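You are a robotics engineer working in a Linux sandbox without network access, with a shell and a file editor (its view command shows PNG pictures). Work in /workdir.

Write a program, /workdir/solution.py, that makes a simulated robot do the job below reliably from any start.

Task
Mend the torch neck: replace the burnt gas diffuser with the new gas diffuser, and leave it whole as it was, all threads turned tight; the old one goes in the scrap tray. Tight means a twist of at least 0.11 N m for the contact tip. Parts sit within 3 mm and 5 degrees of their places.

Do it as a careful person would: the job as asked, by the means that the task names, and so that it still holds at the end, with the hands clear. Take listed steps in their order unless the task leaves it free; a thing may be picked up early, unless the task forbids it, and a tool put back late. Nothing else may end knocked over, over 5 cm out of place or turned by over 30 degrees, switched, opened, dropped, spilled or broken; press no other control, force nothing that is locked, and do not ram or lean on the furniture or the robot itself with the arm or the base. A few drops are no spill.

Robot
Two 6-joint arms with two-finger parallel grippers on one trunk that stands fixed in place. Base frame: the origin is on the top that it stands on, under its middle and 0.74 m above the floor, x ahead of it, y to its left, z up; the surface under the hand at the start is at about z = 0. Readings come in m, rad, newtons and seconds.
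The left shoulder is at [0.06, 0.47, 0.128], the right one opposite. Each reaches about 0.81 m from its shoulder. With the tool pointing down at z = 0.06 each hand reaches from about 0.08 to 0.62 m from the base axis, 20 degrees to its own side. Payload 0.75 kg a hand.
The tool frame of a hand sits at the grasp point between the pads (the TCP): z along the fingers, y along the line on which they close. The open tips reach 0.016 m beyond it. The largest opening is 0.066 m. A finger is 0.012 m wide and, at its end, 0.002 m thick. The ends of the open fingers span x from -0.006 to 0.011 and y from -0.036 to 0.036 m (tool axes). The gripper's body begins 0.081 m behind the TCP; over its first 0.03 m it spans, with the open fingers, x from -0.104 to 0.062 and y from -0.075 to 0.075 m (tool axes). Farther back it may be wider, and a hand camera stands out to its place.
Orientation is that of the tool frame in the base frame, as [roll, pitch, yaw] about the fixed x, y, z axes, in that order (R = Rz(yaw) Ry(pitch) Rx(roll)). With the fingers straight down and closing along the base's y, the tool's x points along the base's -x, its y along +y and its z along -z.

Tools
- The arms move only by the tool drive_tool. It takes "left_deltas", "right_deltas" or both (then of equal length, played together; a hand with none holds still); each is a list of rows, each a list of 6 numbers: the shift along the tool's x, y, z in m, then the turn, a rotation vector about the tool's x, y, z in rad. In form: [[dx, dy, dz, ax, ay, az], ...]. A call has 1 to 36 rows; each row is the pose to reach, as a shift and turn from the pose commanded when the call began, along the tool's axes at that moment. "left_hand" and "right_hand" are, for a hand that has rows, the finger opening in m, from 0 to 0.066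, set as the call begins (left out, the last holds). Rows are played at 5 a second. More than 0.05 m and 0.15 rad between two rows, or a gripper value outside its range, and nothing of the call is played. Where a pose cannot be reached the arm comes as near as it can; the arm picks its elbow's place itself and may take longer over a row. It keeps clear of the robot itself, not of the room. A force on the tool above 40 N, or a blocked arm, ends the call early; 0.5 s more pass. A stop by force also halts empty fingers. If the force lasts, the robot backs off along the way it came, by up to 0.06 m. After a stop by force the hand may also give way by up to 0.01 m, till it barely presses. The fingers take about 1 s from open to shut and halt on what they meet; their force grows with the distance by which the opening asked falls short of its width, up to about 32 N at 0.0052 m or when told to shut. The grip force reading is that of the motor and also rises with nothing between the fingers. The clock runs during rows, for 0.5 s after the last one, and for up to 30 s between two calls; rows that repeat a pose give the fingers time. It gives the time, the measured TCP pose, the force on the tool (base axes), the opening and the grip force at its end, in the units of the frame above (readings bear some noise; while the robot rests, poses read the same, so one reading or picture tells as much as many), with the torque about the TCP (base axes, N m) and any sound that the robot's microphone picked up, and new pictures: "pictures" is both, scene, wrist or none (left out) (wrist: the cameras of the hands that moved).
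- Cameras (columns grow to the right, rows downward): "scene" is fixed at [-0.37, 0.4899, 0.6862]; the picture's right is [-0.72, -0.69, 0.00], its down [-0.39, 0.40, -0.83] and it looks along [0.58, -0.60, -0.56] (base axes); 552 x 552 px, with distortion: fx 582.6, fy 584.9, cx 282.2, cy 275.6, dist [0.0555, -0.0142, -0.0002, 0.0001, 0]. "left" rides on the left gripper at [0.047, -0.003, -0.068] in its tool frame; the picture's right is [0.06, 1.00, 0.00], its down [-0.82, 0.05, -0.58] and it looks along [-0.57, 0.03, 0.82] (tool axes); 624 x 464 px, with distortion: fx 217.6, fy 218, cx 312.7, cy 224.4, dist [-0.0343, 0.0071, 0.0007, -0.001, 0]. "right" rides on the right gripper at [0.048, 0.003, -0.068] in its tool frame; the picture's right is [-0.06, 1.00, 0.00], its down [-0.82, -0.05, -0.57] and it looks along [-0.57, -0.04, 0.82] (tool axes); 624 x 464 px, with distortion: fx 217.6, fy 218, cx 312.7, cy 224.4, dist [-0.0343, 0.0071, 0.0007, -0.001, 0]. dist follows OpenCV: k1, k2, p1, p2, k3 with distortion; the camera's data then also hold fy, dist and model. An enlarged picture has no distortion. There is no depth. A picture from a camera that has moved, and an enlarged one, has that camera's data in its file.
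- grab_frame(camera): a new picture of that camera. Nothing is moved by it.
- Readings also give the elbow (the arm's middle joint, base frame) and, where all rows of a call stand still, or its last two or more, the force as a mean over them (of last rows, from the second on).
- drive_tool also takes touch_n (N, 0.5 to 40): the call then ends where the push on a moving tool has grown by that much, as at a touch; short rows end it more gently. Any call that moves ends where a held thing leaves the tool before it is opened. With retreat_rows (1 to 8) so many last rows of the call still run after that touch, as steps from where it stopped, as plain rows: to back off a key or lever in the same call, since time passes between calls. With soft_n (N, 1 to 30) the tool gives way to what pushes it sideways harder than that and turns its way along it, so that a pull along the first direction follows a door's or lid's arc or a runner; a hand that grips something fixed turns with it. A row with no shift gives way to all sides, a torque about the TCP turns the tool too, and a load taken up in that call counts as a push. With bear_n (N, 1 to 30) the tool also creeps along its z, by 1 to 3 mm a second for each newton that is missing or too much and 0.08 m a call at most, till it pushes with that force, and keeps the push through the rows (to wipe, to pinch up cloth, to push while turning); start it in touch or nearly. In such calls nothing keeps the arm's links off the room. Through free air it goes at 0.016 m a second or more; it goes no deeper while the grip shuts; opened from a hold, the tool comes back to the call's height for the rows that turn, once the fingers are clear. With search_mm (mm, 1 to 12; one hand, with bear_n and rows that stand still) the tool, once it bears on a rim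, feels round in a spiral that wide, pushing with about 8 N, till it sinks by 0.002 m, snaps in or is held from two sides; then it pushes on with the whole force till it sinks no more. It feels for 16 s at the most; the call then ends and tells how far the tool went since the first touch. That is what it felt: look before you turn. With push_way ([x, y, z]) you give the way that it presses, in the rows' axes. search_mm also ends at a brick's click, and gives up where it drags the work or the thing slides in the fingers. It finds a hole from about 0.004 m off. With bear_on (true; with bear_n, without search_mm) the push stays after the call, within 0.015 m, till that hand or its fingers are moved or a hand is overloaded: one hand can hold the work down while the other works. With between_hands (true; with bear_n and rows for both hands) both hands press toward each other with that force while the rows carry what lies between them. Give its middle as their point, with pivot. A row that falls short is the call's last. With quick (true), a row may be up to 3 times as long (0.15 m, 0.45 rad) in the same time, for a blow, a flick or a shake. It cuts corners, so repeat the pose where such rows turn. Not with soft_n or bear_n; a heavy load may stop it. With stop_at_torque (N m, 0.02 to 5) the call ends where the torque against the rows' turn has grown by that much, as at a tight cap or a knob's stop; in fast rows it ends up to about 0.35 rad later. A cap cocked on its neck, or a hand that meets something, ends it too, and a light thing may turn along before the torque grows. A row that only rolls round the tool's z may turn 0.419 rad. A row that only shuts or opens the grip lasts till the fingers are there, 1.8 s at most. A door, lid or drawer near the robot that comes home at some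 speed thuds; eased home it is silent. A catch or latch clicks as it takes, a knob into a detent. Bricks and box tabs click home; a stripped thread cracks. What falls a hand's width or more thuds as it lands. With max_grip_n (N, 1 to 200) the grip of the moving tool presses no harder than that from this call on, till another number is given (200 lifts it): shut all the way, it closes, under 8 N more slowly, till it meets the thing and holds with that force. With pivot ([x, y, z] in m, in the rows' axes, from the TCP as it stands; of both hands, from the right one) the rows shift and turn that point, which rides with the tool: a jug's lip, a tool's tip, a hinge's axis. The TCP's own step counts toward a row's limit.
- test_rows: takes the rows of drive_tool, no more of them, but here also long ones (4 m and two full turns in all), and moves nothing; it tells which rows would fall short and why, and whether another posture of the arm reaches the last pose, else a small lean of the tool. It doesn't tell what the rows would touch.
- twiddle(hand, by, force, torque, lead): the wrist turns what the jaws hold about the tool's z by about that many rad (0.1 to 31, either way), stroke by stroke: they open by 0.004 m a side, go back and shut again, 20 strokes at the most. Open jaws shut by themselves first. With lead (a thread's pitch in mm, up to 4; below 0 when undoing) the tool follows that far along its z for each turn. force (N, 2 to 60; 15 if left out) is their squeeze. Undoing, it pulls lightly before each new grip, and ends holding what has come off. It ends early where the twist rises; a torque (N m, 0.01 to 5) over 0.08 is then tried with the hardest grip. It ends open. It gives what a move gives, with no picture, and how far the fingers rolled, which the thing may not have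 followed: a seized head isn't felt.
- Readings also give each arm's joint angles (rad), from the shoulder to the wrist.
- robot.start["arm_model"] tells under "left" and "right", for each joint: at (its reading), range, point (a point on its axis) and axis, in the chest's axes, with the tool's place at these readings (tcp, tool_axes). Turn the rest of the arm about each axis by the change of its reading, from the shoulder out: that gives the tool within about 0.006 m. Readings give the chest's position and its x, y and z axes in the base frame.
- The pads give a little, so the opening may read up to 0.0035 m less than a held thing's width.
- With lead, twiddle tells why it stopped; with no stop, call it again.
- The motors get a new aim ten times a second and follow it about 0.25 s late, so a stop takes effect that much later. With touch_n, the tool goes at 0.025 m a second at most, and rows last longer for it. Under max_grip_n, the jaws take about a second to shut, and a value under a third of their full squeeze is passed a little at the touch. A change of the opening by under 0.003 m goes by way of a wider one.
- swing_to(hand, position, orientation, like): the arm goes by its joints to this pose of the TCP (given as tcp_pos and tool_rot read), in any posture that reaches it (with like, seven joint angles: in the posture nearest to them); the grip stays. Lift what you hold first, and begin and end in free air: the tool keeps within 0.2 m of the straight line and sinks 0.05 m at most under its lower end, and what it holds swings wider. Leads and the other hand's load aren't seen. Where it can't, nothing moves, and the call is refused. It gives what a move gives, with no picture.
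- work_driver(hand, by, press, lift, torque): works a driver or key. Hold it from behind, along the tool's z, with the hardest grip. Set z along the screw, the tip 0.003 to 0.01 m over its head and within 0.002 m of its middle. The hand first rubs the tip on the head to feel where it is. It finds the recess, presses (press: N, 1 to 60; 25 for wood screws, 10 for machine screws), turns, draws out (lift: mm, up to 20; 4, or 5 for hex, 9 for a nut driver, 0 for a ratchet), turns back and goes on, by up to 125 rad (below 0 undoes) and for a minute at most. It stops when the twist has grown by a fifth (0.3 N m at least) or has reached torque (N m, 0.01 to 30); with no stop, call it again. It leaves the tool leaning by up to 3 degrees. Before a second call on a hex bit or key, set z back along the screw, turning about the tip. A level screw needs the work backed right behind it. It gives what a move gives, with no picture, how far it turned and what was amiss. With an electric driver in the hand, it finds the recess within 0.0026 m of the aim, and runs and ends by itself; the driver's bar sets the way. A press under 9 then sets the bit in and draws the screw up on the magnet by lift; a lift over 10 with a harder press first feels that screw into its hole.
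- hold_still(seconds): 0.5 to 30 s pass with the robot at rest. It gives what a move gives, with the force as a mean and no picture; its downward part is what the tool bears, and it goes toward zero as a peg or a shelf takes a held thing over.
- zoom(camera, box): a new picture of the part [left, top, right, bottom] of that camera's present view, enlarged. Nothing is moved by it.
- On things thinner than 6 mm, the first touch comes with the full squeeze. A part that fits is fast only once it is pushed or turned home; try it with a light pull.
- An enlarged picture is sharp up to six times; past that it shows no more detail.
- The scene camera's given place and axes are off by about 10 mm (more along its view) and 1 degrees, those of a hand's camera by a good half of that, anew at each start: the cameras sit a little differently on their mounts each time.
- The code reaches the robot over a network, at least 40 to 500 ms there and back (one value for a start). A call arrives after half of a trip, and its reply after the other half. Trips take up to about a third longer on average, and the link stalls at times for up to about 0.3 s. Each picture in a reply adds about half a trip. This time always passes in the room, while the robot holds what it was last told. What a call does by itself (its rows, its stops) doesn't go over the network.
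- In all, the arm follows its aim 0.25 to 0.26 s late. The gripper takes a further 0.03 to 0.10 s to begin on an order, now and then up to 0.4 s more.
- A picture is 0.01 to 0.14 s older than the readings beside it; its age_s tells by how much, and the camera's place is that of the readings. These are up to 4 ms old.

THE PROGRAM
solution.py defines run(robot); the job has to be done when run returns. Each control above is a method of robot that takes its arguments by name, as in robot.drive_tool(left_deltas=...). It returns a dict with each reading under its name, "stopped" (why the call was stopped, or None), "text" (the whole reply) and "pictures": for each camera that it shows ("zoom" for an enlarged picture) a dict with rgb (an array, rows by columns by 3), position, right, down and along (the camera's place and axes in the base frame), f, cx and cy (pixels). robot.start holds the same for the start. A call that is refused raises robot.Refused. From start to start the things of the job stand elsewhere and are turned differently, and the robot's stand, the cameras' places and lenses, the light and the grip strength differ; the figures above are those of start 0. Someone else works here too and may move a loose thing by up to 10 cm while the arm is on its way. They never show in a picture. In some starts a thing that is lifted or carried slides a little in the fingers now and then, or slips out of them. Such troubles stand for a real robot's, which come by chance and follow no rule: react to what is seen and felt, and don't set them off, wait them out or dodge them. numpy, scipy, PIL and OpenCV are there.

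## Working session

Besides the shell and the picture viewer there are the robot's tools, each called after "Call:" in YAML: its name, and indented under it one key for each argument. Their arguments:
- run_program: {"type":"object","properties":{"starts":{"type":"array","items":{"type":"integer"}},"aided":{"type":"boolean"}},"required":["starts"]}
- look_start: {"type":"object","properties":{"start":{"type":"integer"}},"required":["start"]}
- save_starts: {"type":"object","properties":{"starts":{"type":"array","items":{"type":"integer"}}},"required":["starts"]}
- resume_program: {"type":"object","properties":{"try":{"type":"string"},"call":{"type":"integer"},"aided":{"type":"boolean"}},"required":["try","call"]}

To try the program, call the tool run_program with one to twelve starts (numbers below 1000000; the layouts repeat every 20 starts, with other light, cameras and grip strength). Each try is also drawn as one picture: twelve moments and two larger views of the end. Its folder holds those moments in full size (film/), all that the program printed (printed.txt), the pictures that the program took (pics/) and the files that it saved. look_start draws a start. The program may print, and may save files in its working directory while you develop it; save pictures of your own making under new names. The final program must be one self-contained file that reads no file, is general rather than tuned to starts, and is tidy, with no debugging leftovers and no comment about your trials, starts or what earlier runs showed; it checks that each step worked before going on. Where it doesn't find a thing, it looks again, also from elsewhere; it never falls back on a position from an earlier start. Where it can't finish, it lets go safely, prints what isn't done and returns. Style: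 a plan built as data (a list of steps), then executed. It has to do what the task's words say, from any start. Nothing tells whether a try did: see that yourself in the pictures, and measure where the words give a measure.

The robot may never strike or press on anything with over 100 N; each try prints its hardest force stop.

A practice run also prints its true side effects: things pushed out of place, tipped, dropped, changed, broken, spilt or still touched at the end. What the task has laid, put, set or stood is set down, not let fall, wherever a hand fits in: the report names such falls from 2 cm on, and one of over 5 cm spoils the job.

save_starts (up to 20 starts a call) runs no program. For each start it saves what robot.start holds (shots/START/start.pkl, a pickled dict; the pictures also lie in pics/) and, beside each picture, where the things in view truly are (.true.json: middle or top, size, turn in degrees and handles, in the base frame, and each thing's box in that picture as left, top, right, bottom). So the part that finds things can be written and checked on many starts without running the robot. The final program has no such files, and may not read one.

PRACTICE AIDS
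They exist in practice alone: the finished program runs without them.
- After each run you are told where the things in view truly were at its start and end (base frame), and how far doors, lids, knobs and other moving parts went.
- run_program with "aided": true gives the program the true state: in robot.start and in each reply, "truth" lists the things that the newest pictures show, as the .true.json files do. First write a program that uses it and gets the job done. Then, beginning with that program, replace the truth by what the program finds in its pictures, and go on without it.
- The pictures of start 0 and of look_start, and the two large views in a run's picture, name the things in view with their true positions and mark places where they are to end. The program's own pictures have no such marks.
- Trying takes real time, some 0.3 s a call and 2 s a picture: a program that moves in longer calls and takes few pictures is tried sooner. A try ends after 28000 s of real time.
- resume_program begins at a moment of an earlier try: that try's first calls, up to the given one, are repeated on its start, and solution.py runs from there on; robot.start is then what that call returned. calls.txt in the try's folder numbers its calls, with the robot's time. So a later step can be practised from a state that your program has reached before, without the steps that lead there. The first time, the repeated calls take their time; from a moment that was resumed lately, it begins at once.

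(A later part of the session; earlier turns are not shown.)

```bash
cd /workdir && cat src/h_eyes.py
```

```text
# ---------------------------------------------------------------- looking

class Eyes:
    """Keeps the world and the arms' poses up to date from the hand cameras."""
    FAR, NEAR = (0.006, 0.03), (0.002, 0.01)    # how far off (m, rad) an arm may be after a long or a short move

    def __init__(self, robot, world):
        self.robot, self.world = robot, world
        self.lenses = {arm: View(robot.start['pictures'][arm.side]) for arm in world.arms}
        self.overview = []

    def look(self, arm, at=None, radius=0.0):
        """A hand camera's whole view, or a view enlarged on a ball around a point."""
        if at is None:
            view = View(self.robot.grab_frame(camera=arm.side)['pictures'][arm.side])
        else:
            lens = self.lenses[arm]
            lens.pose = arm.pose @ arm.mount
            share = np.clip(lens.f[1] * radius / norm(at - lens.pose[:3, 3]) / lens.size[1], 1 / 12, 1 / 2)
            middle = np.clip(lens.pixels(at), share * lens.size, (1 - share) * lens.size)
            corners = [int(round(v)) for v in np.r_[middle - share * lens.size, middle + share * lens.size]]
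            view = View(self.robot.zoom(camera=arm.side, box=corners)['pictures']['zoom'])
        view.pose = arm.pose @ arm.mount @ inverse(arm.read @ arm.given_mount) @ view.pose
        view.screen = [placed(arm.pose, fingers_solid(arm.width))]
        return view

    def load(self, arm):
        return [placed(arm.pose @ arm.in_hand, arm.held.shape.solid)] if arm.held else []

    def calibrate(self, arm):
        """Finds where the camera sits on the hand, from the finger ends."""
        views, shapes = [], []
        for width in (0.012, 0.05):
            arm.fingers(width)
            arm.mount = arm.given_mount
            view = self.look(arm, apply(arm.pose, [0.004, 0, FINGER_END]), 0.029)
            view.pose, view.screen = inverse(arm.pose) @ view.pose, []
            views.append(view)
            shapes.append(fingers_shape(arm.width))
        fit = Fit(views, shapes, np.eye(4), views[0].pose, [0.006] * 3 + [0.008] * 3)
        note('fingers', arm, fit) #dbg
        if fit.support < 0.5:
            raise Trouble(f'the {arm.side} camera does not show the fingers clearly')
        arm.mount = inverse(fit.pose) @ arm.given_mount

    def map_table(self, views):
        """Finds the torch and the things that stand about in views from above."""
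        world, plate = self.world, PLATE.find(views)
        if plate is None:
            raise Trouble('the torch is not to be seen')
        guesses = [plate @ spin(Z, yaw) @ shift(-0.055 * Y) for yaw in (0, np.pi)]
        spread = [0.013, 0.013, 0.006, 0.03, 0.03, 0.06]
        sightings = [view for view in views if PLATE.shown(view, plate)]
        fits = max(([Fit([view], world.torch_shape(), guess, guess @ shift(0.1 * Z), spread) for view in sightings]
                    for guess in guesses), key=lambda row: sum(fit.support for fit in row))
        for fit in fits: note('torch', None, fit) #dbg
        fits = [fit for fit in fits if fit.support > 0.45]
        if not fits:
            raise Trouble('the torch is not to be made out')
        top = np.mean([apply(fit.pose, 0.17 * Z) for fit in fits], axis=0)
        across = np.mean([fit.pose[:3, 0] for fit in fits], axis=0)
        world.torch = on_table(top[0], top[1], np.arctan2(across[1], across[0]))
        for fit in fits:
            fit.views[0].pose = world.torch @ inverse(fit.pose) @ fit.views[0].pose
        for part in world.parts.values():
            if part.mounted:
                part.pose = world.seat(part)
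        places = {name: panel.find(views) for name, (panel, _) in world.FURNITURE.items()}
        world.places = {name: pose for name, pose in places.items() if pose is not None}
        self.overview = views

    def fix(self, arm, doubt, close=None):
        """Corrects the arm's pose by the torch, if wanted from a close view that is centred on some height."""
        world, views = self.world, []
        if doubt == self.FAR:
            views.append(self.look(arm))
        views.append(self.look(arm, apply(world.torch, Z * (close or 0.165)), 0.03 if close else 0.055))
        fit = Fit(views, world.torch_shape(), world.torch, arm.pose, np.repeat(doubt, 3), self.load(arm))
        note('fix', arm, fit) #dbg
        if fit.support > 0.4:
            arm.correct(world.torch @ inverse(fit.pose))
        elif doubt == self.NEAR:
            self.fix(arm, self.FAR)
        else:
            raise Trouble(f'the {arm.side} camera does not show the torch clearly')

    def check_grip(self, arm):
        """Measures how the part sits in the fingers, in which it may have slid or swung."""
        part, pose = arm.held, arm.pose @ arm.in_hand
        view = self.look(arm, apply(pose, Z * part.length / 2), 0.55 * part.length + 0.014)
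        pivot = arm.pose @ frame(np.c_[np.cross(Y, arm.in_hand[:3, 2]), Y, arm.in_hand[:3, 2]], PAD)
        pivot[:3, :3] = Rotation.from_matrix(pivot[:3, :3]).as_matrix()
        fits = []
        for scale in (1, 2.5):
            spread = [0.0015 * scale, 0.0004, (0.002 + 0.07 * part.length) * scale, 0.012, 0.07 * scale ** 1.5, 0.012]
            fits.append(Fit([view], part.shape, pose, pivot, spread))
            note('grip', arm, fits[-1]) #dbg
            if fits[-1].support > 0.65:
                break
        fit = max(fits, key=lambda fit: fit.support)
        if fit.support < 0.35:
            raise Trouble(f'the {part.name} is not to be seen in the fingers')
        arm.in_hand = inverse(arm.pose) @ fit.pose

    def on_torch(self, arm, part, guess):
        """Tells whether a part is on the torch, and if so notes how high it stands and how it is turned."""
        view = self.look(arm, apply(guess, Z * part.length / 2), 0.5 * part.length + 0.008)
        turning = 0.25 * (part.name == 'tip')
        fit = Fit([view], part.shape, guess, guess, [0.0004, 0.0004, 0.002, 0.004, 0.004, turning],
                  [self.world.torch_shape(part).at(self.world.torch).solid])
        note('on torch ' + part.name, arm, fit) #dbg
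        if fit.support > 0.45:
            part.pose, part.mounted = guess @ from_row(as_row(inverse(guess) @ fit.pose) * [0, 0, 1, 0, 0, 1]), True
        return fit.support > 0.45

    def measure(self, arm, part):
        if not self.on_torch(arm, part, part.pose):
            part.pose, part.mounted = None, False
            raise Trouble(f'the {part.name} is not to be seen on the torch')

    def spots(self, view, part):
        """Places on the table where a view shows a spot of the part's colour and size."""
        _, _, stats, middles = cv2.connectedComponentsWithStats(view.masks[part.colour].astype('u1'))
        if len(middles) < 2:
            return []
        places = view.on_level(middles[1:], part.radius)
        depth = (places - view.pose[:3, 3]) @ view.pose[:3, 2]
        share = stats[1:, cv2.CC_STAT_AREA] * depth ** 2 / (view.f[0] ** 2 * 2 * part.radius * part.length)
        keep = within_work_area(places) & (share > 0.15) & (share < 4)
        places, share = places[keep], share[keep]
        keep = view.clear(places, self.world.things(part)[2:]) if len(places) else []
        return list(places[keep][np.argsort(np.abs(np.log(share[keep])))][:4])

    def sight(self, arm, part, guess, doubt):
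        """Looks closely at a part on the table; tells whether it is there, and notes its pose."""
        middle = apply(guess, Z * part.length / 2)
        view = self.look(arm, middle, 0.5 * part.length + 0.008 + 2.5 * doubt[0])
        fit = Fit([view], part.shape, guess, shift(middle), np.repeat(doubt, 3) * [1, 1, 1, 1, 1, 0],
                  self.world.things(part)[1:2])
        note('sight ' + part.name, arm, fit) #dbg
        if fit.support < 0.55 or fit.count < 45:
            return False
        found = apply(fit.pose, Z * part.length / 2)
        part.pose = shift((found - middle) * [1, 1, 0]) @ guess
        if norm(found - view.pose[:3, 3]) < 0.2:
            arm.correct(part.pose @ inverse(fit.pose))
        return True

    def spot(self, arm, part, view=None):
        """Looks for a part in all that a hand's camera shows."""
        for place in self.spots(view or self.look(arm), part):
            if self.sight(arm, part, shift(self.world.ground(place)), self.FAR):
                return True
        return False

    def sight_tray(self, arm, anew):
        """Finds the tray in a hand camera's view, near its last place or anew; tells whether it is there."""
        view = self.look(arm)
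        guess = TRAY.find([view]) if anew else self.world.places.get('tray')
        if guess is None:
            return False
        fit = Fit([view], tray_shape(), guess, guess, [0.012, 0.012, 0.005, 0.02, 0.02, 0.1], self.load(arm))
        note('tray', arm, fit) #dbg
        if fit.support > 0.55:
            self.world.places['tray'] = on_table(*fit.pose[:2, 3], np.arctan2(fit.pose[1, 0], fit.pose[0, 0]))
        return fit.support > 0.55

    def bare(self, views, places, radius):
        """Which places the views show as bare table, out to that radius."""
        disc = np.vstack([circle(16) * radius * k / 3 for k in range(4)])
        shares = []
        for view in views:
            pixels = view.pixels(places[:, None] + disc)
            shares.append((view.sample(view.masks['table'], pixels) & view.shows(pixels)).mean(1))
        return np.max(shares, axis=0) > 0.96

    def still_bare(self, arm, place):
        """Tells whether nothing has come to stand on a place under the hand."""
        view = self.look(arm)
        disc = place[:3, 3] + np.vstack([circle(6 * k) * 0.006 * k for k in range(1, 6)])
        pixels = view.pixels(disc[view.clear(disc, self.load(arm))])
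        pixels = pixels[view.shows(pixels)]
        foreign = np.any([view.sample(view.masks[colour], pixels) for colour in ('red', 'white', 'wood')], axis=0)
        print('   foreign', foreign.sum(), len(pixels)) #dbg
        return foreign.sum() < 4
```

```bash
cd /workdir && cat src/a_math.py src/b_arm.py src/c_solid.py
```

```text
from functools import cached_property

import cv2
import numpy as np
from scipy.ndimage import gaussian_filter1d
from scipy.spatial.transform import Rotation

X, Y, Z = np.eye(3)
norm = np.linalg.norm


class Trouble(Exception):
    """A step could not be done."""


# ---------------------------------------------------------------- frames

def turn(vector):
    vector = np.array(vector, float)
    return Rotation.from_rotvec(vector.reshape(-1, 3)).as_matrix().reshape(vector.shape + (3,))


def turn_vector(rot):
    return Rotation.from_matrix(rot).as_rotvec()


def frame(rot=np.eye(3), at=(0, 0, 0)):
    rot, at = np.asarray(rot, float), np.asarray(at, float)
    out = np.zeros(np.broadcast_shapes(rot.shape[:-2], at.shape[:-1]) + (4, 4))
    out[..., :3, :3], out[..., :3, 3], out[..., 3, 3] = rot, at, 1
    return out


def shift(vector):
    return frame(at=vector)


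def above(pose, height):
    return shift(Z * height) @ pose


def spin(axis, angle):
    return frame(turn(np.multiply.outer(angle, axis)))


def inverse(pose):
    back = np.swapaxes(pose[..., :3, :3], -1, -2)
    return frame(back, -(back @ pose[..., :3, 3:])[..., 0])


def apply(pose, points):
    return np.asarray(points, float) @ pose[:3, :3].T + pose[:3, 3]


def as_row(pose):
    return np.r_[pose[:3, 3], turn_vector(pose[:3, :3])]


def from_row(row):
    return frame(turn(row[3:]), row[:3])


def unit(vector):
    return vector / (norm(vector, axis=-1, keepdims=True) + 1e-12)


def angle_between(a, b):
    return np.arctan2(norm(np.cross(a, b)), np.dot(a, b))


def align(a, b):
    """The shortest turn that takes direction a to direction b."""
    axis = np.cross(a, b) if norm(np.cross(a, b)) > 1e-9 else np.cross(a, a[[1, 2, 0]] + X)
    return turn(unit(axis) * angle_between(a, b))


def wrap(angle, period=2 * np.pi):
    return (angle + period / 2) % period - period / 2


# ---------------------------------------------------------------- arms

class Chain:
    """Kinematics of one arm. Joint angles count about +z and +y of the upright arm."""
    LOW = np.array([-2.9, -1.75, 0.45, -2.85, 0.3, -2.85])
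    HIGH = np.array([2.9, 1.17, 3.0, 2.85, 2.1, 2.85])

    def __init__(self, model, chest):
        points = np.array(model['point'])
        self.shoulder = points[1] + chest
        elbow = turn(-model['at'][1] * np.array(model['axis'][1])) @ (points[3] - points[1])
        self.upper = np.array([norm(elbow[:2]), 0, elbow[2]])
        self.fore = norm(points[5] - points[3])
        self.hand = norm(model['tcp'] - points[5])

    def links(self, q):
        """Frames of the upper arm, the forearm and the tool."""
        upper = shift(self.shoulder) @ spin(Z, q[..., 0]) @ spin(Y, q[..., 1])
        fore = upper @ shift(self.upper) @ spin(Y, q[..., 2])
        wrist = fore @ shift(Z * self.fore) @ spin(Z, q[..., 3]) @ spin(Y, q[..., 4])
        return upper, fore, wrist @ spin(Z, q[..., 5]) @ shift(Z * self.hand)

    def tool(self, q):
        return self.links(q)[2]

    def solve(self, pose):
        """Joint angles with the elbow up and the wrist bent forward."""
        wrist = pose[..., :3, 3] - self.hand * pose[..., :3, 2] - self.shoulder
        upper, crook = norm(self.upper), np.arctan2(self.upper[0], self.upper[2])
        cosine = (norm(wrist, axis=-1) ** 2 - upper ** 2 - self.fore ** 2) / (2 * upper * self.fore)
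        bend = np.arccos(np.clip(cosine, -1, 1))
        lean = (np.arctan2(norm(wrist[..., :2], axis=-1), wrist[..., 2])
                - np.arctan2(self.fore * np.sin(bend), upper + self.fore * np.cos(bend)))
        waist = np.arctan2(wrist[..., 1], wrist[..., 0])
        rest = inverse(spin(Z, waist) @ spin(Y, lean + bend)) @ pose
        return np.stack([waist, lean - crook, bend + crook,
                         np.arctan2(rest[..., 1, 2], rest[..., 0, 2]),
                         np.arccos(np.clip(rest[..., 2, 2], -1, 1)),
                         np.arctan2(rest[..., 2, 1], -rest[..., 2, 0])], -1)

    def ease(self, q):
        """How far (rad) a posture is from its nearest limit or from the stretched arm."""
        return np.minimum(q - self.LOW, self.HIGH - q).min(-1)

    def jacobian(self, q, point):
        """Shift of a point of the tool and turn of the tool, for each joint."""
        here, near = self.tool(q), self.tool(q + 1e-5 * np.eye(6))
        return np.array([np.r_[apply(t, point) - apply(here, point), turn_vector(t[:3, :3] @ here[:3, :3].T)]
                         for t in near]).T / 1e-5


class Arm:
    """One arm with soft, sticking joints, and what the cameras have told about its errors."""

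    def __init__(self, robot, side):
        self.robot, self.side, self.sign = robot, side, 1 if side == 'left' else -1
        self.chain = Chain(robot.start['arm_model'][side], np.array(robot.start['chest position']))
        self.offset = np.zeros(6)   # true joint angles less those read
        self.base = np.eye(4)       # what these offsets do not explain, as a motion of the whole arm
        self.held = self.in_hand = None
        self.sounds = ''
        self.take(robot.start)
        self.aim = self.q.copy()    # joint angles last commanded
        self.given_mount = inverse(self.read) @ View(robot.start['pictures'][side]).pose
        self.mount = self.given_mount

    def take(self, reply):
        value = lambda name: np.array(reply[f'{self.side}_{name}'])
        self.read = frame(Rotation.from_euler('xyz', value('tool_rot')).as_matrix(), value('tcp_pos'))
        self.q = self.chain.solve(self.read)
        self.width, self.squeeze = float(value('width')), float(value('finger_force'))
        self.force = value('mean force' if f'{self.side}_mean force' in reply else 'wrist_force')
        self.moment = value('moment')
        self.stopped = reply.get('stopped') or ('out of reach' if 'out of reach' in reply.get('text', '') else None)
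        self.sounds += str(reply.get('heard') or '')
        if reply.get('heard'): print('   heard', reply['heard']) #dbg
        if self.stopped and 'torque' not in self.stopped: print('   STOP', self.side, self.stopped[:90]) #dbg

    @property
    def pose(self):
        return self.links(self.q)[2]

    def links(self, q):
        return [self.base @ link for link in self.chain.links(q + self.offset)]

    def joints_for(self, pose):
        return self.chain.solve(inverse(self.base) @ pose) - self.offset

    def correct(self, motion):
        """Takes in that the tool is truly moved by this much from where it was believed to be."""
        true = motion @ self.pose
        effect = self.chain.jacobian(self.q + self.offset, np.zeros(3))
        rest = np.diag(np.repeat([0.003, 0.008], 3) / 0.015) ** 2
        self.offset = self.offset + effect.T @ np.linalg.solve(effect @ effect.T + rest, self.miss(true, np.zeros(3)))
        self.base = true @ inverse(self.chain.tool(self.q + self.offset))

    def slack(self, q):
        """By how much the command has to lead each joint to move it down, and to move it up."""
        reach = self.chain.upper[2] * np.sin(q[1] + 0.2) + self.chain.fore * np.sin(q[1] + q[2])
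        return (np.array([-0.001, -0.010 - 0.065 * reach, -0.016, -0.001, -0.002, -0.002]),
                np.array([0.001, -0.002, -0.004, 0.001, 0.002, 0.002]))

    def drive(self, rows, **options):
        """One call of drive_tool, with rows given as poses relative to the one commanded."""
        target = self.chain.tool(self.aim) @ rows[-1]
        deltas = [[float(v) for v in as_row(row)] for row in rows]
        if 'width' in options:
            options[f'{self.side}_hand'] = float(options.pop('width'))
        self.take(self.robot.drive_tool(**{f'{self.side}_deltas': deltas}, **options))
        self.note_lead(np.mean(self.slack(self.q), axis=0) if self.stopped else self.chain.solve(target) - self.q)

    def note_lead(self, lead):
        """Notes by how much the command leads the joints, as far as the motors' torque bears that out."""
        torque = -self.force @ self.chain.jacobian(self.q, -self.chain.hand * Z)[:3]
        felt = np.array([-0.0142, -0.0093]) + np.array([0.0068, 0.0033]) * torque[1:3]
        self.aim = self.q + np.r_[lead[0], np.clip(lead[1:3], felt - 0.005, felt + 0.005), lead[3:]]
        if D.moves: print('        lead', np.round(lead[1:3] * 1e3), 'felt', np.round(felt * 1e3)) #dbg

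    def command(self, aims, **options):
        """Commands a list of postures, cut into rows of an easy pace."""
        aims, steps = [self.aim, *aims], []
        for a, b in zip(aims, aims[1:]):
            step = as_row(inverse(self.chain.tool(a)) @ self.chain.tool(b))
            count = int(max(norm(step[:3]) / 0.03, np.abs(b - a).sum() / 0.14)) + 1
            steps += list(np.linspace(a, b, count + 1)[1:])
        for first in range(0, len(steps), 35):
            rows = inverse(self.chain.tool(self.aim)) @ self.chain.tool(np.array(steps[first:first + 35]))
            self.drive([*rows, rows[-1]], **options)
            if self.stopped:
                return

    def follow(self, postures, free=True, **options):
        """Moves through postures, leading each joint by its slack."""
        before, lead, aims = self.q, self.aim - self.q, []
        for last, q in zip([self.q, *postures], postures):
            down, up = self.slack(q)
            share = np.clip(np.abs(q - last) / 0.002, 0, 1)
            lead = lead + share * (np.where(q > last, up, down) - lead)
            aims.append(q + lead)
        self.command(aims, **options)
        note_move(self, before, q, last) #dbg
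        if free and not self.stopped:
            self.learn_lead(before, q > last)

    def learn_lead(self, before, rising):
        """After a move in free air, a joint that has moved trails its command by just its slack."""
        down, up = self.slack(self.q)
        self.note_lead(np.where(np.abs(self.q - before) > 0.003, np.where(rising, up, down),
                                np.clip(self.aim - self.q, down, up)))

    def line(self, goal, step=0.01, **options):
        """Moves the tool straight to a pose."""
        start = self.pose
        way = as_row(inverse(start) @ goal)
        count = int(max(norm(way[:3]) / step, norm(way[3:]) / 0.1)) + 1
        self.follow([self.joints_for(start @ from_row(way * k / count)) for k in range(1, count + 1)], **options)

    def miss(self, goal, point):
        """What a point of the tool lacks of its place at the goal, and the turn that is lacking."""
        pose = self.pose
        return np.r_[apply(goal, point) - apply(pose, point), turn_vector(goal[:3, :3] @ pose[:3, :3].T)]

    def settle(self, goal, point=(0, 0, 0), across=0.0006, height=0.002, angle=0.012, tries=6):
        """Small corrections until a point of the tool is within these bounds of its place at the goal."""
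        bounds = np.array([across, across, height, angle, angle, angle])
        for _ in range(tries):
            miss = self.miss(goal, point) / bounds
            if max(norm(miss[:2]), abs(miss[2]), norm(miss[3:])) < 1:
                return
            effect = self.chain.jacobian(self.q, point) / bounds[:, None]
            others = np.delete(effect, 1, axis=1)
            change = np.linalg.lstsq(others, miss, rcond=1e-4)[0]
            if norm(others @ change - miss) < 0.5:
                change = np.insert(change, 1, 0)    # the stickiest joint, the shoulder, can stay
            else:
                change = np.linalg.lstsq(effect, miss, rcond=1e-4)[0]
            self.follow([self.q + change * (0.9 if norm(miss) > 3 else 0.6)])

    def nudge(self, point, step):
        """Shifts the command, with whatever lead it has, by a small step."""
        self.command([self.aim + np.linalg.solve(self.chain.jacobian(self.q, point), np.r_[step, np.zeros(3)])])

    def press(self, point, force):
        """Presses down ever harder, until it sinks or reads that force; tells whether it has sunk."""
        start = self.pose
        for _ in range(int(force)):
            if self.force[2] > force or self.stopped or self.miss(start, point)[2] > 0.001:
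                break
            self.nudge(point, -0.002 * Z)
        return self.miss(start, point)[2] > 0.001

    def lower(self, goal, point, push=3.5):
        """Feels its way down to a pose in short steps, until it is there or something bears it with a
        push (N) beyond the joints' friction. Gives the height that is still lacking."""
        friction, self.stopped = 6.0, None
        while (lacking := -self.miss(goal, point)[2]) > 0.0007 and not self.stopped:
            before, step = self.q, min(0.003, lacking + 0.0005)
            target = self.joints_for(above(goal, lacking - step))
            self.follow([target], free=False)
            sunk = lacking + self.miss(goal, point)[2]
            if sunk > 0.7 * step:
                friction = np.clip(self.force[2], friction, 9)
                self.learn_lead(before, target > before)
            elif sunk < 0.3 * step and not self.press(point, friction + push):
                break
        return -self.miss(goal, point)[2]

    def slide(self, goal, point, tries=7):
        """Keeps pressing on a rim while it slides toward the goal's axis; tells whether the part has sunk."""
        start = self.miss(goal, point)[2]
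        for _ in range(tries):
            miss = self.miss(goal, point)
            self.nudge(point, np.r_[unit(miss[:2]) * np.clip(norm(miss[:2]), 0.0006, 0.0012), 0])
            if self.stopped or self.miss(goal, point)[2] - start > 0.0015:
                break
        return self.miss(goal, point)[2] - start > 0.0015

    def relax(self):
        """Stops pushing on whatever the hand touches."""
        self.command([self.q + np.mean(self.slack(self.q), axis=0)])

    def fingers(self, width, **options):
        self.drive([np.eye(4)], width=width, **options)

    def twist(self):
        """The mean torque (N m) with which the resting wrist turns about the tool's z, friction included."""
        readings = []
        for _ in range(4):
            self.take(self.robot.hold_still(seconds=0.5))
            readings.append(-self.moment @ self.read[:3, 2])
        return np.mean(readings)


# ---------------------------------------------------------------- solids
# A solid is a function that gives the signed distance of points from it.

def box(pose, half):
    back = inverse(pose)

    def distance(points):
        out = np.abs(apply(back, points)) - half
        return norm(np.maximum(out, 0), axis=-1) + np.minimum(out.max(-1), 0)
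    return distance


def rod(a, b, radius):
    a, along = np.asarray(a, float), np.subtract(b, a)

    def distance(points):
        share = np.clip((points - a) @ along / (along @ along), 0, 1)
        return norm(points - a - share[..., None] * along, axis=-1) - radius
    return distance


def drum(pose, radius, height):
    back = inverse(pose)

    def distance(points):
        local = apply(back, points)
        out = np.stack([norm(local[..., :2], axis=-1) - radius, np.abs(local[..., 2] - height / 2) - height / 2], -1)
        return norm(np.maximum(out, 0), axis=-1) + np.minimum(out.max(-1), 0)
    return distance


def placed(pose, solid):
    back = inverse(pose)
    return lambda points: solid(apply(back, points))


def union(solids):
    solids = list(solids)
    return lambda points: np.min([solid(points) for solid in solids], axis=0)


def fingers_solid(width):
    """The two wedge-shaped fingers, in the tool frame."""
    def distance(points):
        x, y, back = points[..., 0], np.abs(points[..., 1]) - width / 2, FINGER_END - points[..., 2]
        return np.max([-back, -y, x - 0.0092 - 0.2 * back, -x - 0.0012 - 0.36 * back, y - 0.002 - 0.55 * back], axis=0)
    return distance
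```

```bash
cd /workdir && cat src/d_fit.py src/e_parts.py
```

```text
# ---------------------------------------------------------------- fitting edge models to pictures
# An edge point is a row of: place, direction along the edge, direction out of the thing, and its
# tint, which says how log RGB changes from outside to inside.

RED, BLUE, YELLOW = np.array([1, -.7, -.3]), np.array([-.3, -.7, 1]), np.array([.7, .3, -1])
GREY, SOOT, STEEL = np.array([.9, -.8, .4]), np.array([-.25, -.1, -.65]), np.array([.8, .4, -.4])
BRIGHT, DARK, EITHER = np.array([.4, .4, .2]), np.array([-.4, -.4, -.2]), np.zeros(3)


class View:
    """A picture and its camera."""

    def __init__(self, picture):
        self.rgb = picture['rgb'].astype('f4')
        axes = np.c_[picture['right'], picture['down'], picture['along']]
        self.pose = frame(Rotation.from_matrix(axes).as_matrix(), picture['position'])
        self.f = np.array([picture['f'], picture.get('fy', picture['f'])])
        self.centre = np.array([picture['cx'], picture['cy']])
        self.dist = np.array(picture.get('dist', np.zeros(5)), float)
        self.size = np.array(self.rgb.shape[1::-1])
        self.screen = []    # solids of the own hand that hide things

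    @cached_property
    def masks(self):
        return colour_masks(self)

    def pixels(self, points):
        local = (points - self.pose[:3, 3]) @ self.pose[:3, :3]
        x, y = np.moveaxis(np.clip(local[..., :2] / np.maximum(local[..., 2:], 1e-3), -3, 3), -1, 0)
        k1, k2, p1, p2, _ = self.dist
        r2 = x * x + y * y
        swell = 1 + k1 * r2 + k2 * r2 * r2
        return self.centre + self.f * np.stack([x * swell + 2 * p1 * x * y + p2 * (r2 + 2 * x * x),
                                                y * swell + p1 * (r2 + 2 * y * y) + 2 * p2 * x * y], -1)

    def on_level(self, pixels, height):
        """Where the rays through these pixels meet a level plane."""
        flat = (np.reshape(pixels, (-1, 1, 2)) - self.centre) / self.f
        flat = cv2.undistortPoints(flat, np.eye(3), self.dist)[:, 0]
        rays = np.c_[flat, np.ones(len(flat))] @ self.pose[:3, :3].T
        return self.pose[:3, 3] + rays * (height - self.pose[2, 3]) / np.minimum(rays[:, 2:], -1e-3)

    def shows(self, pixels, margin=0):
        return ((pixels >= margin) & (pixels <= self.size - 1 - margin)).all(-1)

    def sample(self, image, pixels):
        index = np.clip(np.rint(pixels).astype(int), 0, self.size - 1)
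        return image[index[..., 1], index[..., 0]]

    def clear(self, points, solids=()):
        """Which points have a free line of sight."""
        solids = [*solids, *self.screen]
        way = self.pose[:3, 3] - points
        length = norm(way, axis=-1, keepdims=True)
        steps = np.cumsum(np.minimum(0.0006 * 1.15 ** np.arange(50), 0.004))
        steps = np.c_[np.minimum(steps, length), np.maximum(length - np.arange(0.05, 0.12, 0.004), steps[0])]
        probes = points[:, None] + unit(way)[:, None] * steps[..., None]
        return (union(solids)(probes) > -2e-4).all(1) if solids else np.ones(len(points), bool)


def edge_points(places, along, outward, tint):
    return np.hstack([np.broadcast_to(part, places.shape) for part in (places, along, outward, tint)])


def edge_line(a, b, outward, tint, count):
    a, b = np.array(a, float), np.array(b, float)
    return edge_points(a + np.outer((np.arange(count) + .5) / count, b - a), unit(b - a), outward, tint)


def circle(count):
    angles = np.arange(count) * 2 * np.pi / count
    return np.c_[np.cos(angles), np.sin(angles), np.zeros(count)]


class Shape:
    """A thing as the cameras see it: its edges from a given eye, and the solid that hides them."""

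    def __init__(self, edges, solid):
        self.edges, self.solid = edges, solid

    def __add__(self, other):
        return Shape(lambda eye: np.vstack([self.edges(eye), other.edges(eye)]), union([self.solid, other.solid]))

    def at(self, pose):
        def edges(eye):
            rows = self.edges(apply(inverse(pose), eye))
            turned = rows[:, 3:9].reshape(-1, 2, 3) @ pose[:3, :3].T
            return np.c_[apply(pose, rows[:, :3]), turned.reshape(-1, 6), rows[:, 9:]]
        return Shape(edges, placed(pose, self.solid))


def turned_shape(profile, count=36):
    """A turned part. Its convex profile runs out along the bottom, up, and in along the top, as rows of
    radius (mm), height (mm), the tint of the face that follows, and the tint of the ring itself
    where the faces on both sides of it show (None: no edge is seen there)."""
    corners = np.array([row[:2] for row in profile]) * 1e-3
    runs = unit(np.diff(corners, axis=0))
    normals, radial = np.c_[runs[:, 1], -runs[:, 0]], circle(count)
    lift = lambda pair, spokes=radial: pair[0] * spokes + pair[1] * Z

    def edges(eye):
        rows = []
        for i in range(1, len(corners) - 1):
            ring = lift(corners[i])
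            before, after = (np.sum(unit(eye - ring) * lift(normals[k]), 1) for k in (i - 1, i))
            outward = lift(unit(normals[i - 1] + normals[i]))
            for mask, out, tint in (((before > 0.05) & (after < 0), outward, profile[i - 1][2]),
                                    ((before < 0) & (after > 0.05), outward, profile[i][2]),
                                    ((before > 0.15) & (after > 0.15), lift(runs[i]), profile[i][3])):
                if tint is not None:
                    rows.append(edge_points(ring, np.cross(Z, radial), out, tint)[mask])
        for (r0, z0), (r1, z1), row in zip(corners, corners[1:], profile):
            slant = (r0 + (r1 - r0) * (eye[2] - z0) / max(z1 - z0, 1e-6)) / max(norm(eye[:2]), 1e-6)
            if z1 - z0 > 0.004 and abs(slant) < 1 and row[2] is not None:
                for side in (1, -1):
                    spoke = turn(Z * (np.arctan2(eye[1], eye[0]) + side * np.arccos(slant))) @ X
                    rows.append(edge_line(lift((r0, z0), spoke), lift((r1, z1), spoke), spoke, row[2],
                                          int(min(4 + 350 * (z1 - z0), 18))))
        return np.vstack(rows)

    def solid(points):
        section = np.stack([norm(points[..., :2], axis=-1), points[..., 2]], -1)
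        return (section @ normals.T - np.sum(corners[:-1] * normals, 1)).max(-1)
    return Shape(edges, solid)


class Outline:
    """The edge points of a shape that one view can show, and their normals in the picture."""

    def __init__(self, view, shape, pose, others=()):
        shape = shape.at(pose)
        rows = shape.edges(view.pose[:3, 3])
        rows = rows[view.shows(view.pixels(rows[:, :3]), 3)]
        rows = rows[view.clear(rows[:, :3], [shape.solid, *others])]
        self.view, self.points, self.tints = view, rows[:, :3], rows[:, 9:]
        self.pixels = view.pixels(self.points)
        along, out = (view.pixels(self.points + 1e-4 * rows[:, k:k + 3]) - self.pixels for k in (3, 6))
        self.normals = unit(along[:, ::-1] * [1, -1])
        self.normals *= np.sign(np.sum(self.normals * out, 1))[:, None]

    def offsets(self, motions):
        """How far (px) each motion of the shape takes each point along its normal."""
        moved = self.points @ np.swapaxes(motions[:, :3, :3], 1, 2) + motions[:, None, :3, 3]
        return np.sum((self.view.pixels(moved) - self.pixels) * self.normals, -1)

    def contrast(self, motions, scale):
        """For each motion, how well the tints agree with the picture blurred to a scale (px)."""
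        image = cv2.GaussianBlur(np.log(self.view.rgb + 10), (0, 0), 0.6 * scale)
        moved = self.view.pixels(self.points @ np.swapaxes(motions[:, :3, :3], 1, 2) + motions[:, None, :3, 3])
        step = (self.view.sample(image, moved - scale * self.normals)
                - self.view.sample(image, moved + scale * self.normals))
        agreement = np.where(self.tints.any(1), np.sum(step * self.tints, -1), 0.15 * np.abs(step).sum(-1))
        return (np.tanh(agreement / 0.25) * self.view.shows(moved)).sum(-1)

    def match(self, reach):
        """The offset (px) to the best edge within reach of each point, and whether there is one."""
        across = np.arange(-reach - 3, reach + 3.01, 0.5)
        grid = (self.pixels[:, None, None] + self.normals[:, None, None] * across[:, None, None]
                + (self.normals[:, ::-1] * [1, -1])[:, None, None] * np.array([-1.5, 0, 1.5])[:, None])
        strips = cv2.remap(self.view.rgb, grid.reshape(len(grid), -1, 2).astype('f4'), None, cv2.INTER_LINEAR,
                           borderMode=cv2.BORDER_REPLICATE).reshape(*grid.shape[:3], 3).mean(2)
        slope = -2 * gaussian_filter1d(strips, 2, axis=1, order=1)
        relative = slope / (gaussian_filter1d(strips, 3, axis=1) + 10)
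        strength = np.maximum(np.einsum('nsk,nk->ns', relative, self.tints),
                              np.where(self.tints.any(1), 0.2, 0.5)[:, None] * norm(relative, axis=2))
        strength = (strength * np.exp(-0.5 * (across / reach) ** 2))[:, 6:-6]
        each, best = np.arange(len(grid)), strength.argmax(1)
        found = (strength[each, best] > 0.025) & (best > 0) & (best < strength.shape[1] - 1)
        near = best[:, None] + 6 + np.arange(-4, 5)
        weight = np.maximum(np.einsum('nsk,nk->ns', slope[each[:, None], near], slope[each, best + 6]), 0) ** 2
        return (weight * across[near]).sum(1) / (weight.sum(1) + 1e-9), found


class Fit:
    """The pose of a shape in some views, starting from a guess.

    The guess may be off by `spread`: one sigma of shift along, and turn about, the axes of the frame
    `pivot`. `support` is the share of the shape's edge points that were found where the fit puts them."""

    def __init__(self, views, shape, guess, pivot, spread, others=(), search=True):
        self.views, self.guess, self.others = views, guess, others
        self.shapes = shape if isinstance(shape, list) else [shape] * len(views)
        self.pivot, self.spread = pivot, np.array(spread, float)
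        starts = self.search() if search else [np.zeros(6)]
        self.support, self.count, self.x = max((self.polish(x) for x in starts), key=lambda result: result[0])
        self.pose = self.motion(self.x) @ guess

    def motion(self, x):
        row = x * self.spread
        return self.pivot @ frame(turn(row[..., 3:]), row[..., :3]) @ inverse(self.pivot)

    def outlines(self, x):
        found = [Outline(view, shape, self.motion(x) @ self.guess, self.others)
                 for view, shape in zip(self.views, self.shapes)]
        return [outline for outline in found if len(outline.points)]

    def slopes(self, outline, x):
        return outline.offsets(self.motion(x + 1e-3 * np.eye(6)) @ inverse(self.motion(x))).T / 1e-3

    def search(self):
        """Random search from coarse to fine in the first view; gives the best few distinct poses."""
        random = np.random.default_rng(0)
        outline = Outline(self.views[0], self.shapes[0], self.guess, self.others)
        if len(outline.points) < 10:
            return [np.zeros(6)]
        slopes = self.slopes(outline, np.zeros(6))
        metric = slopes.T @ slopes / len(slopes)
        scale = max(np.sqrt(np.trace(metric)) / 4, 1.5)
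        crowd = np.vstack([np.zeros(6), 1.3 * random.normal(size=(1500, 6))])
        for step in range(int(np.log(scale / 1.2) / 0.35) + 3):
            score = outline.contrast(self.motion(crowd), scale) / len(slopes) - 0.004 * (crowd ** 2).sum(1)
            crowd, best = crowd[np.argsort(-score)], []
            while len(crowd) and len(best) < 12:
                best.append(crowd[0])
                apart = crowd - crowd[0]
                crowd = crowd[np.sum(apart @ metric * apart, 1) > scale ** 2]
            noise = np.linalg.cholesky(np.linalg.inv(4 * metric / scale ** 2 + 2 * np.eye(6)))
            parents = np.repeat(best, 120 // (1 + np.arange(len(best))), axis=0)
            crowd = np.vstack([best, parents + random.normal(size=parents.shape) @ noise.T])
            scale = max(scale * 0.7, 1.2)
        return best[:3]

    def polish(self, x):
        widest = min(view.f[0] for view in self.views)
        for reach in (4, 3, 2):
            outlines = self.outlines(x)
            if not outlines:
                return 0, 0, x
            matches = [o.match(reach * (o.view.f[0] / widest) ** (0.3 * (reach - 1.5))) for o in outlines]
            miss, found = (np.concatenate(part) for part in zip(*matches))
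            slopes = np.vstack([self.slopes(outline, x) for outline in outlines])
            change = np.zeros(6)
            for sigma in np.geomspace(reach, 0.6, 6):
                weight = 0.5 * found / (1 + ((miss - slopes @ change) / sigma) ** 2) ** 2 / max(sigma, 1) ** 2
                change = np.linalg.solve(slopes.T @ (slopes * weight[:, None]) + np.eye(6), slopes.T @ (weight * miss) - x)
            x = x + change
        hits = found * np.exp(-0.5 * ((miss - slopes @ change) / 0.8) ** 2)
        return hits.sum() / max(len(hits), 20), len(hits), x


# ---------------------------------------------------------------- the things of the job
# The torch's frame lies on the table under its upright end, with y toward its foot plate.
# A part's frame lies at its foot, with z along its axis.

FINGER_END = 0.016


def stand_shape():
    middle, half = np.array([0, 0.055, 0]), np.array([0.04, 0.0597, 0])

    def edges(eye):
        rows = []
        for out in (X, -X, Y, -Y):
            centre, run = middle + out * half, 0.95 * np.cross(Z, out) * half
            centre = centre + Z * (0 if (eye - centre) @ out > 0 else 0.0077)
            rows.append(edge_line(centre - run, centre + run, out, BLUE, 14))
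        for x, y in ((1, 1), (1, -1), (-1, 1), (-1, -1)):
            bolt = middle + [0.03 * x, 0.0478 * y, 0.009]
            rows.append(edge_points(bolt + 0.0064 * circle(10), np.cross(Z, circle(10)), circle(10), STEEL))
        return np.vstack(rows)
    return Shape(edges, union([box(shift([0, 0.05, 0.047]) @ spin(X, np.pi / 4), [0.025, 0.022, 0.018]),
                               rod([0, 0, 0.1], [0, 0.068, 0.028], 0.013), rod([0, 0, 0.1], [0, 0, 0.12], 0.011)]))


def neck_shape():
    collar = [(0, 116.1, None, None), (12.35, 116.1, DARK, None), (13.35, 117.1, DARK, None),
              (13.35, 131, DARK, None), (12.35, 132, None, None), (0, 132, None, None)]
    body = [(0, 132, None, None), (10.75, 132, YELLOW, None), (10.75, 148.5, YELLOW, None),
            (9.25, 150, YELLOW, None), (0, 150, None, None)]
    return turned_shape(collar) + turned_shape(body)


def stud_shape():
    return turned_shape([(0, 145, None, None), (5.75, 145, YELLOW, None), (5.75, 172.4, YELLOW, None),
                         (5.15, 173, YELLOW, None), (4.38, 173, BRIGHT, None), (3.88, 172.4, BRIGHT, BRIGHT),
                         (3.88, 165, None, None)])


def diffuser_shape(tint):
    return turned_shape([(6.5, 0.58, None, None), (7.08, 0, tint, None), (9.4, 0, tint, None), (9.98, 0.58, tint, DARK),
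                         (9.98, 23.42, tint, DARK), (9.4, 24, tint, None), (7.08, 24, BRIGHT, None),
                         (6.5, 23.42, BRIGHT, BRIGHT), (6.5, 0.58, None, None)])


def shroud_shape():
    return turned_shape([(10.6, 0, RED, None), (13.48, 0, RED, EITHER), (13.48, 3.74, YELLOW, RED),
                         (13.48, 15.53, RED, -RED), (13.48, 55.65, RED, None), (10.45, 78, RED, DARK),
                         (8.36, 78, BRIGHT, BRIGHT), (8.36, 60, None, None)])


def tip_shape():
    cone = turned_shape([(0, 28, None, None), (6, 28, EITHER, None), (3.47, 42, RED, EITHER), (0, 42, None, None)], 24)
    stub = turned_shape([(0, 0, RED, None), (3.2, 0, RED, EITHER), (3.2, 8, None, None), (0, 8, None, None)], 12)
    corners, flats = circle(6) * 0.007 / np.cos(np.pi / 6), circle(12)[1::2]
    low, high = 0.008 * Z, 0.028 * Z

    def edges(eye):
        rows = [np.zeros((0, 12))]
        facing = np.sum(unit(eye - corners - high) * flats, 1)
        for k, (a, b, flat) in enumerate(zip(corners, np.roll(corners, -1, 0), flats)):
            if facing[k] > 0.05:
                rows.append(edge_line(a + low, b + low, -Z, EITHER, 5))
            if facing[k] > 0.05 or eye[2] > high[2]:
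                rows.append(edge_line(a + high, b + high, flat + Z, EITHER if facing[k] > 0 else RED, 5))
            if max(facing[k], facing[k - 1]) > 0.05:
                out, tint = (np.cross(Z, a), EITHER) if min(facing[k], facing[k - 1]) > 0 else (a, RED)
                rows.append(edge_line(a + low, a + high, out, tint, 7))
        return np.vstack(rows)

    def solid(points):
        return np.maximum((points @ flats.T).max(-1) - 0.007, np.abs(points[..., 2] - 0.018) - 0.01)
    return Shape(edges, solid) + cone + stub


def wire_shape(rows):
    """Edges that are the same from every side and hide nothing."""
    return Shape(lambda eye: np.vstack(rows), lambda points: np.ones(points.shape[:-1]))


def tray_shape():
    half, rows = np.array([0.065, 0.05, 0]), []
    for out in (X, -X, Y, -Y):
        centre, run = out * half + 0.03 * Z, np.cross(Z, out) * (half - 0.02)
        rows.append(edge_line(centre - run, centre + run, out, RED, 16))
    return wire_shape(rows)


def fingers_shape(width):
    rows = []
    for side in (1, -1):
        front, back, outer, back_root, outer_root = [1, side, 1] * (Y * (width / 2 - 0.000085) + 1e-3 * np.array(
            [(9, 0, 16), (-1, 0, 16.04), (9, 1.6, 16), (-7.91, 1.92, -3.96), (12.87, 10.75, -4)]))
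        rows += [edge_line(front, back, -side * Y, DARK, 12), edge_line(front, outer, X + Z, DARK, 3),
                 edge_line(back, back_root, -side * Y, DARK, 16), edge_line(outer, outer_root, side * Y, DARK, 16)]
    return wire_shape(rows)
```

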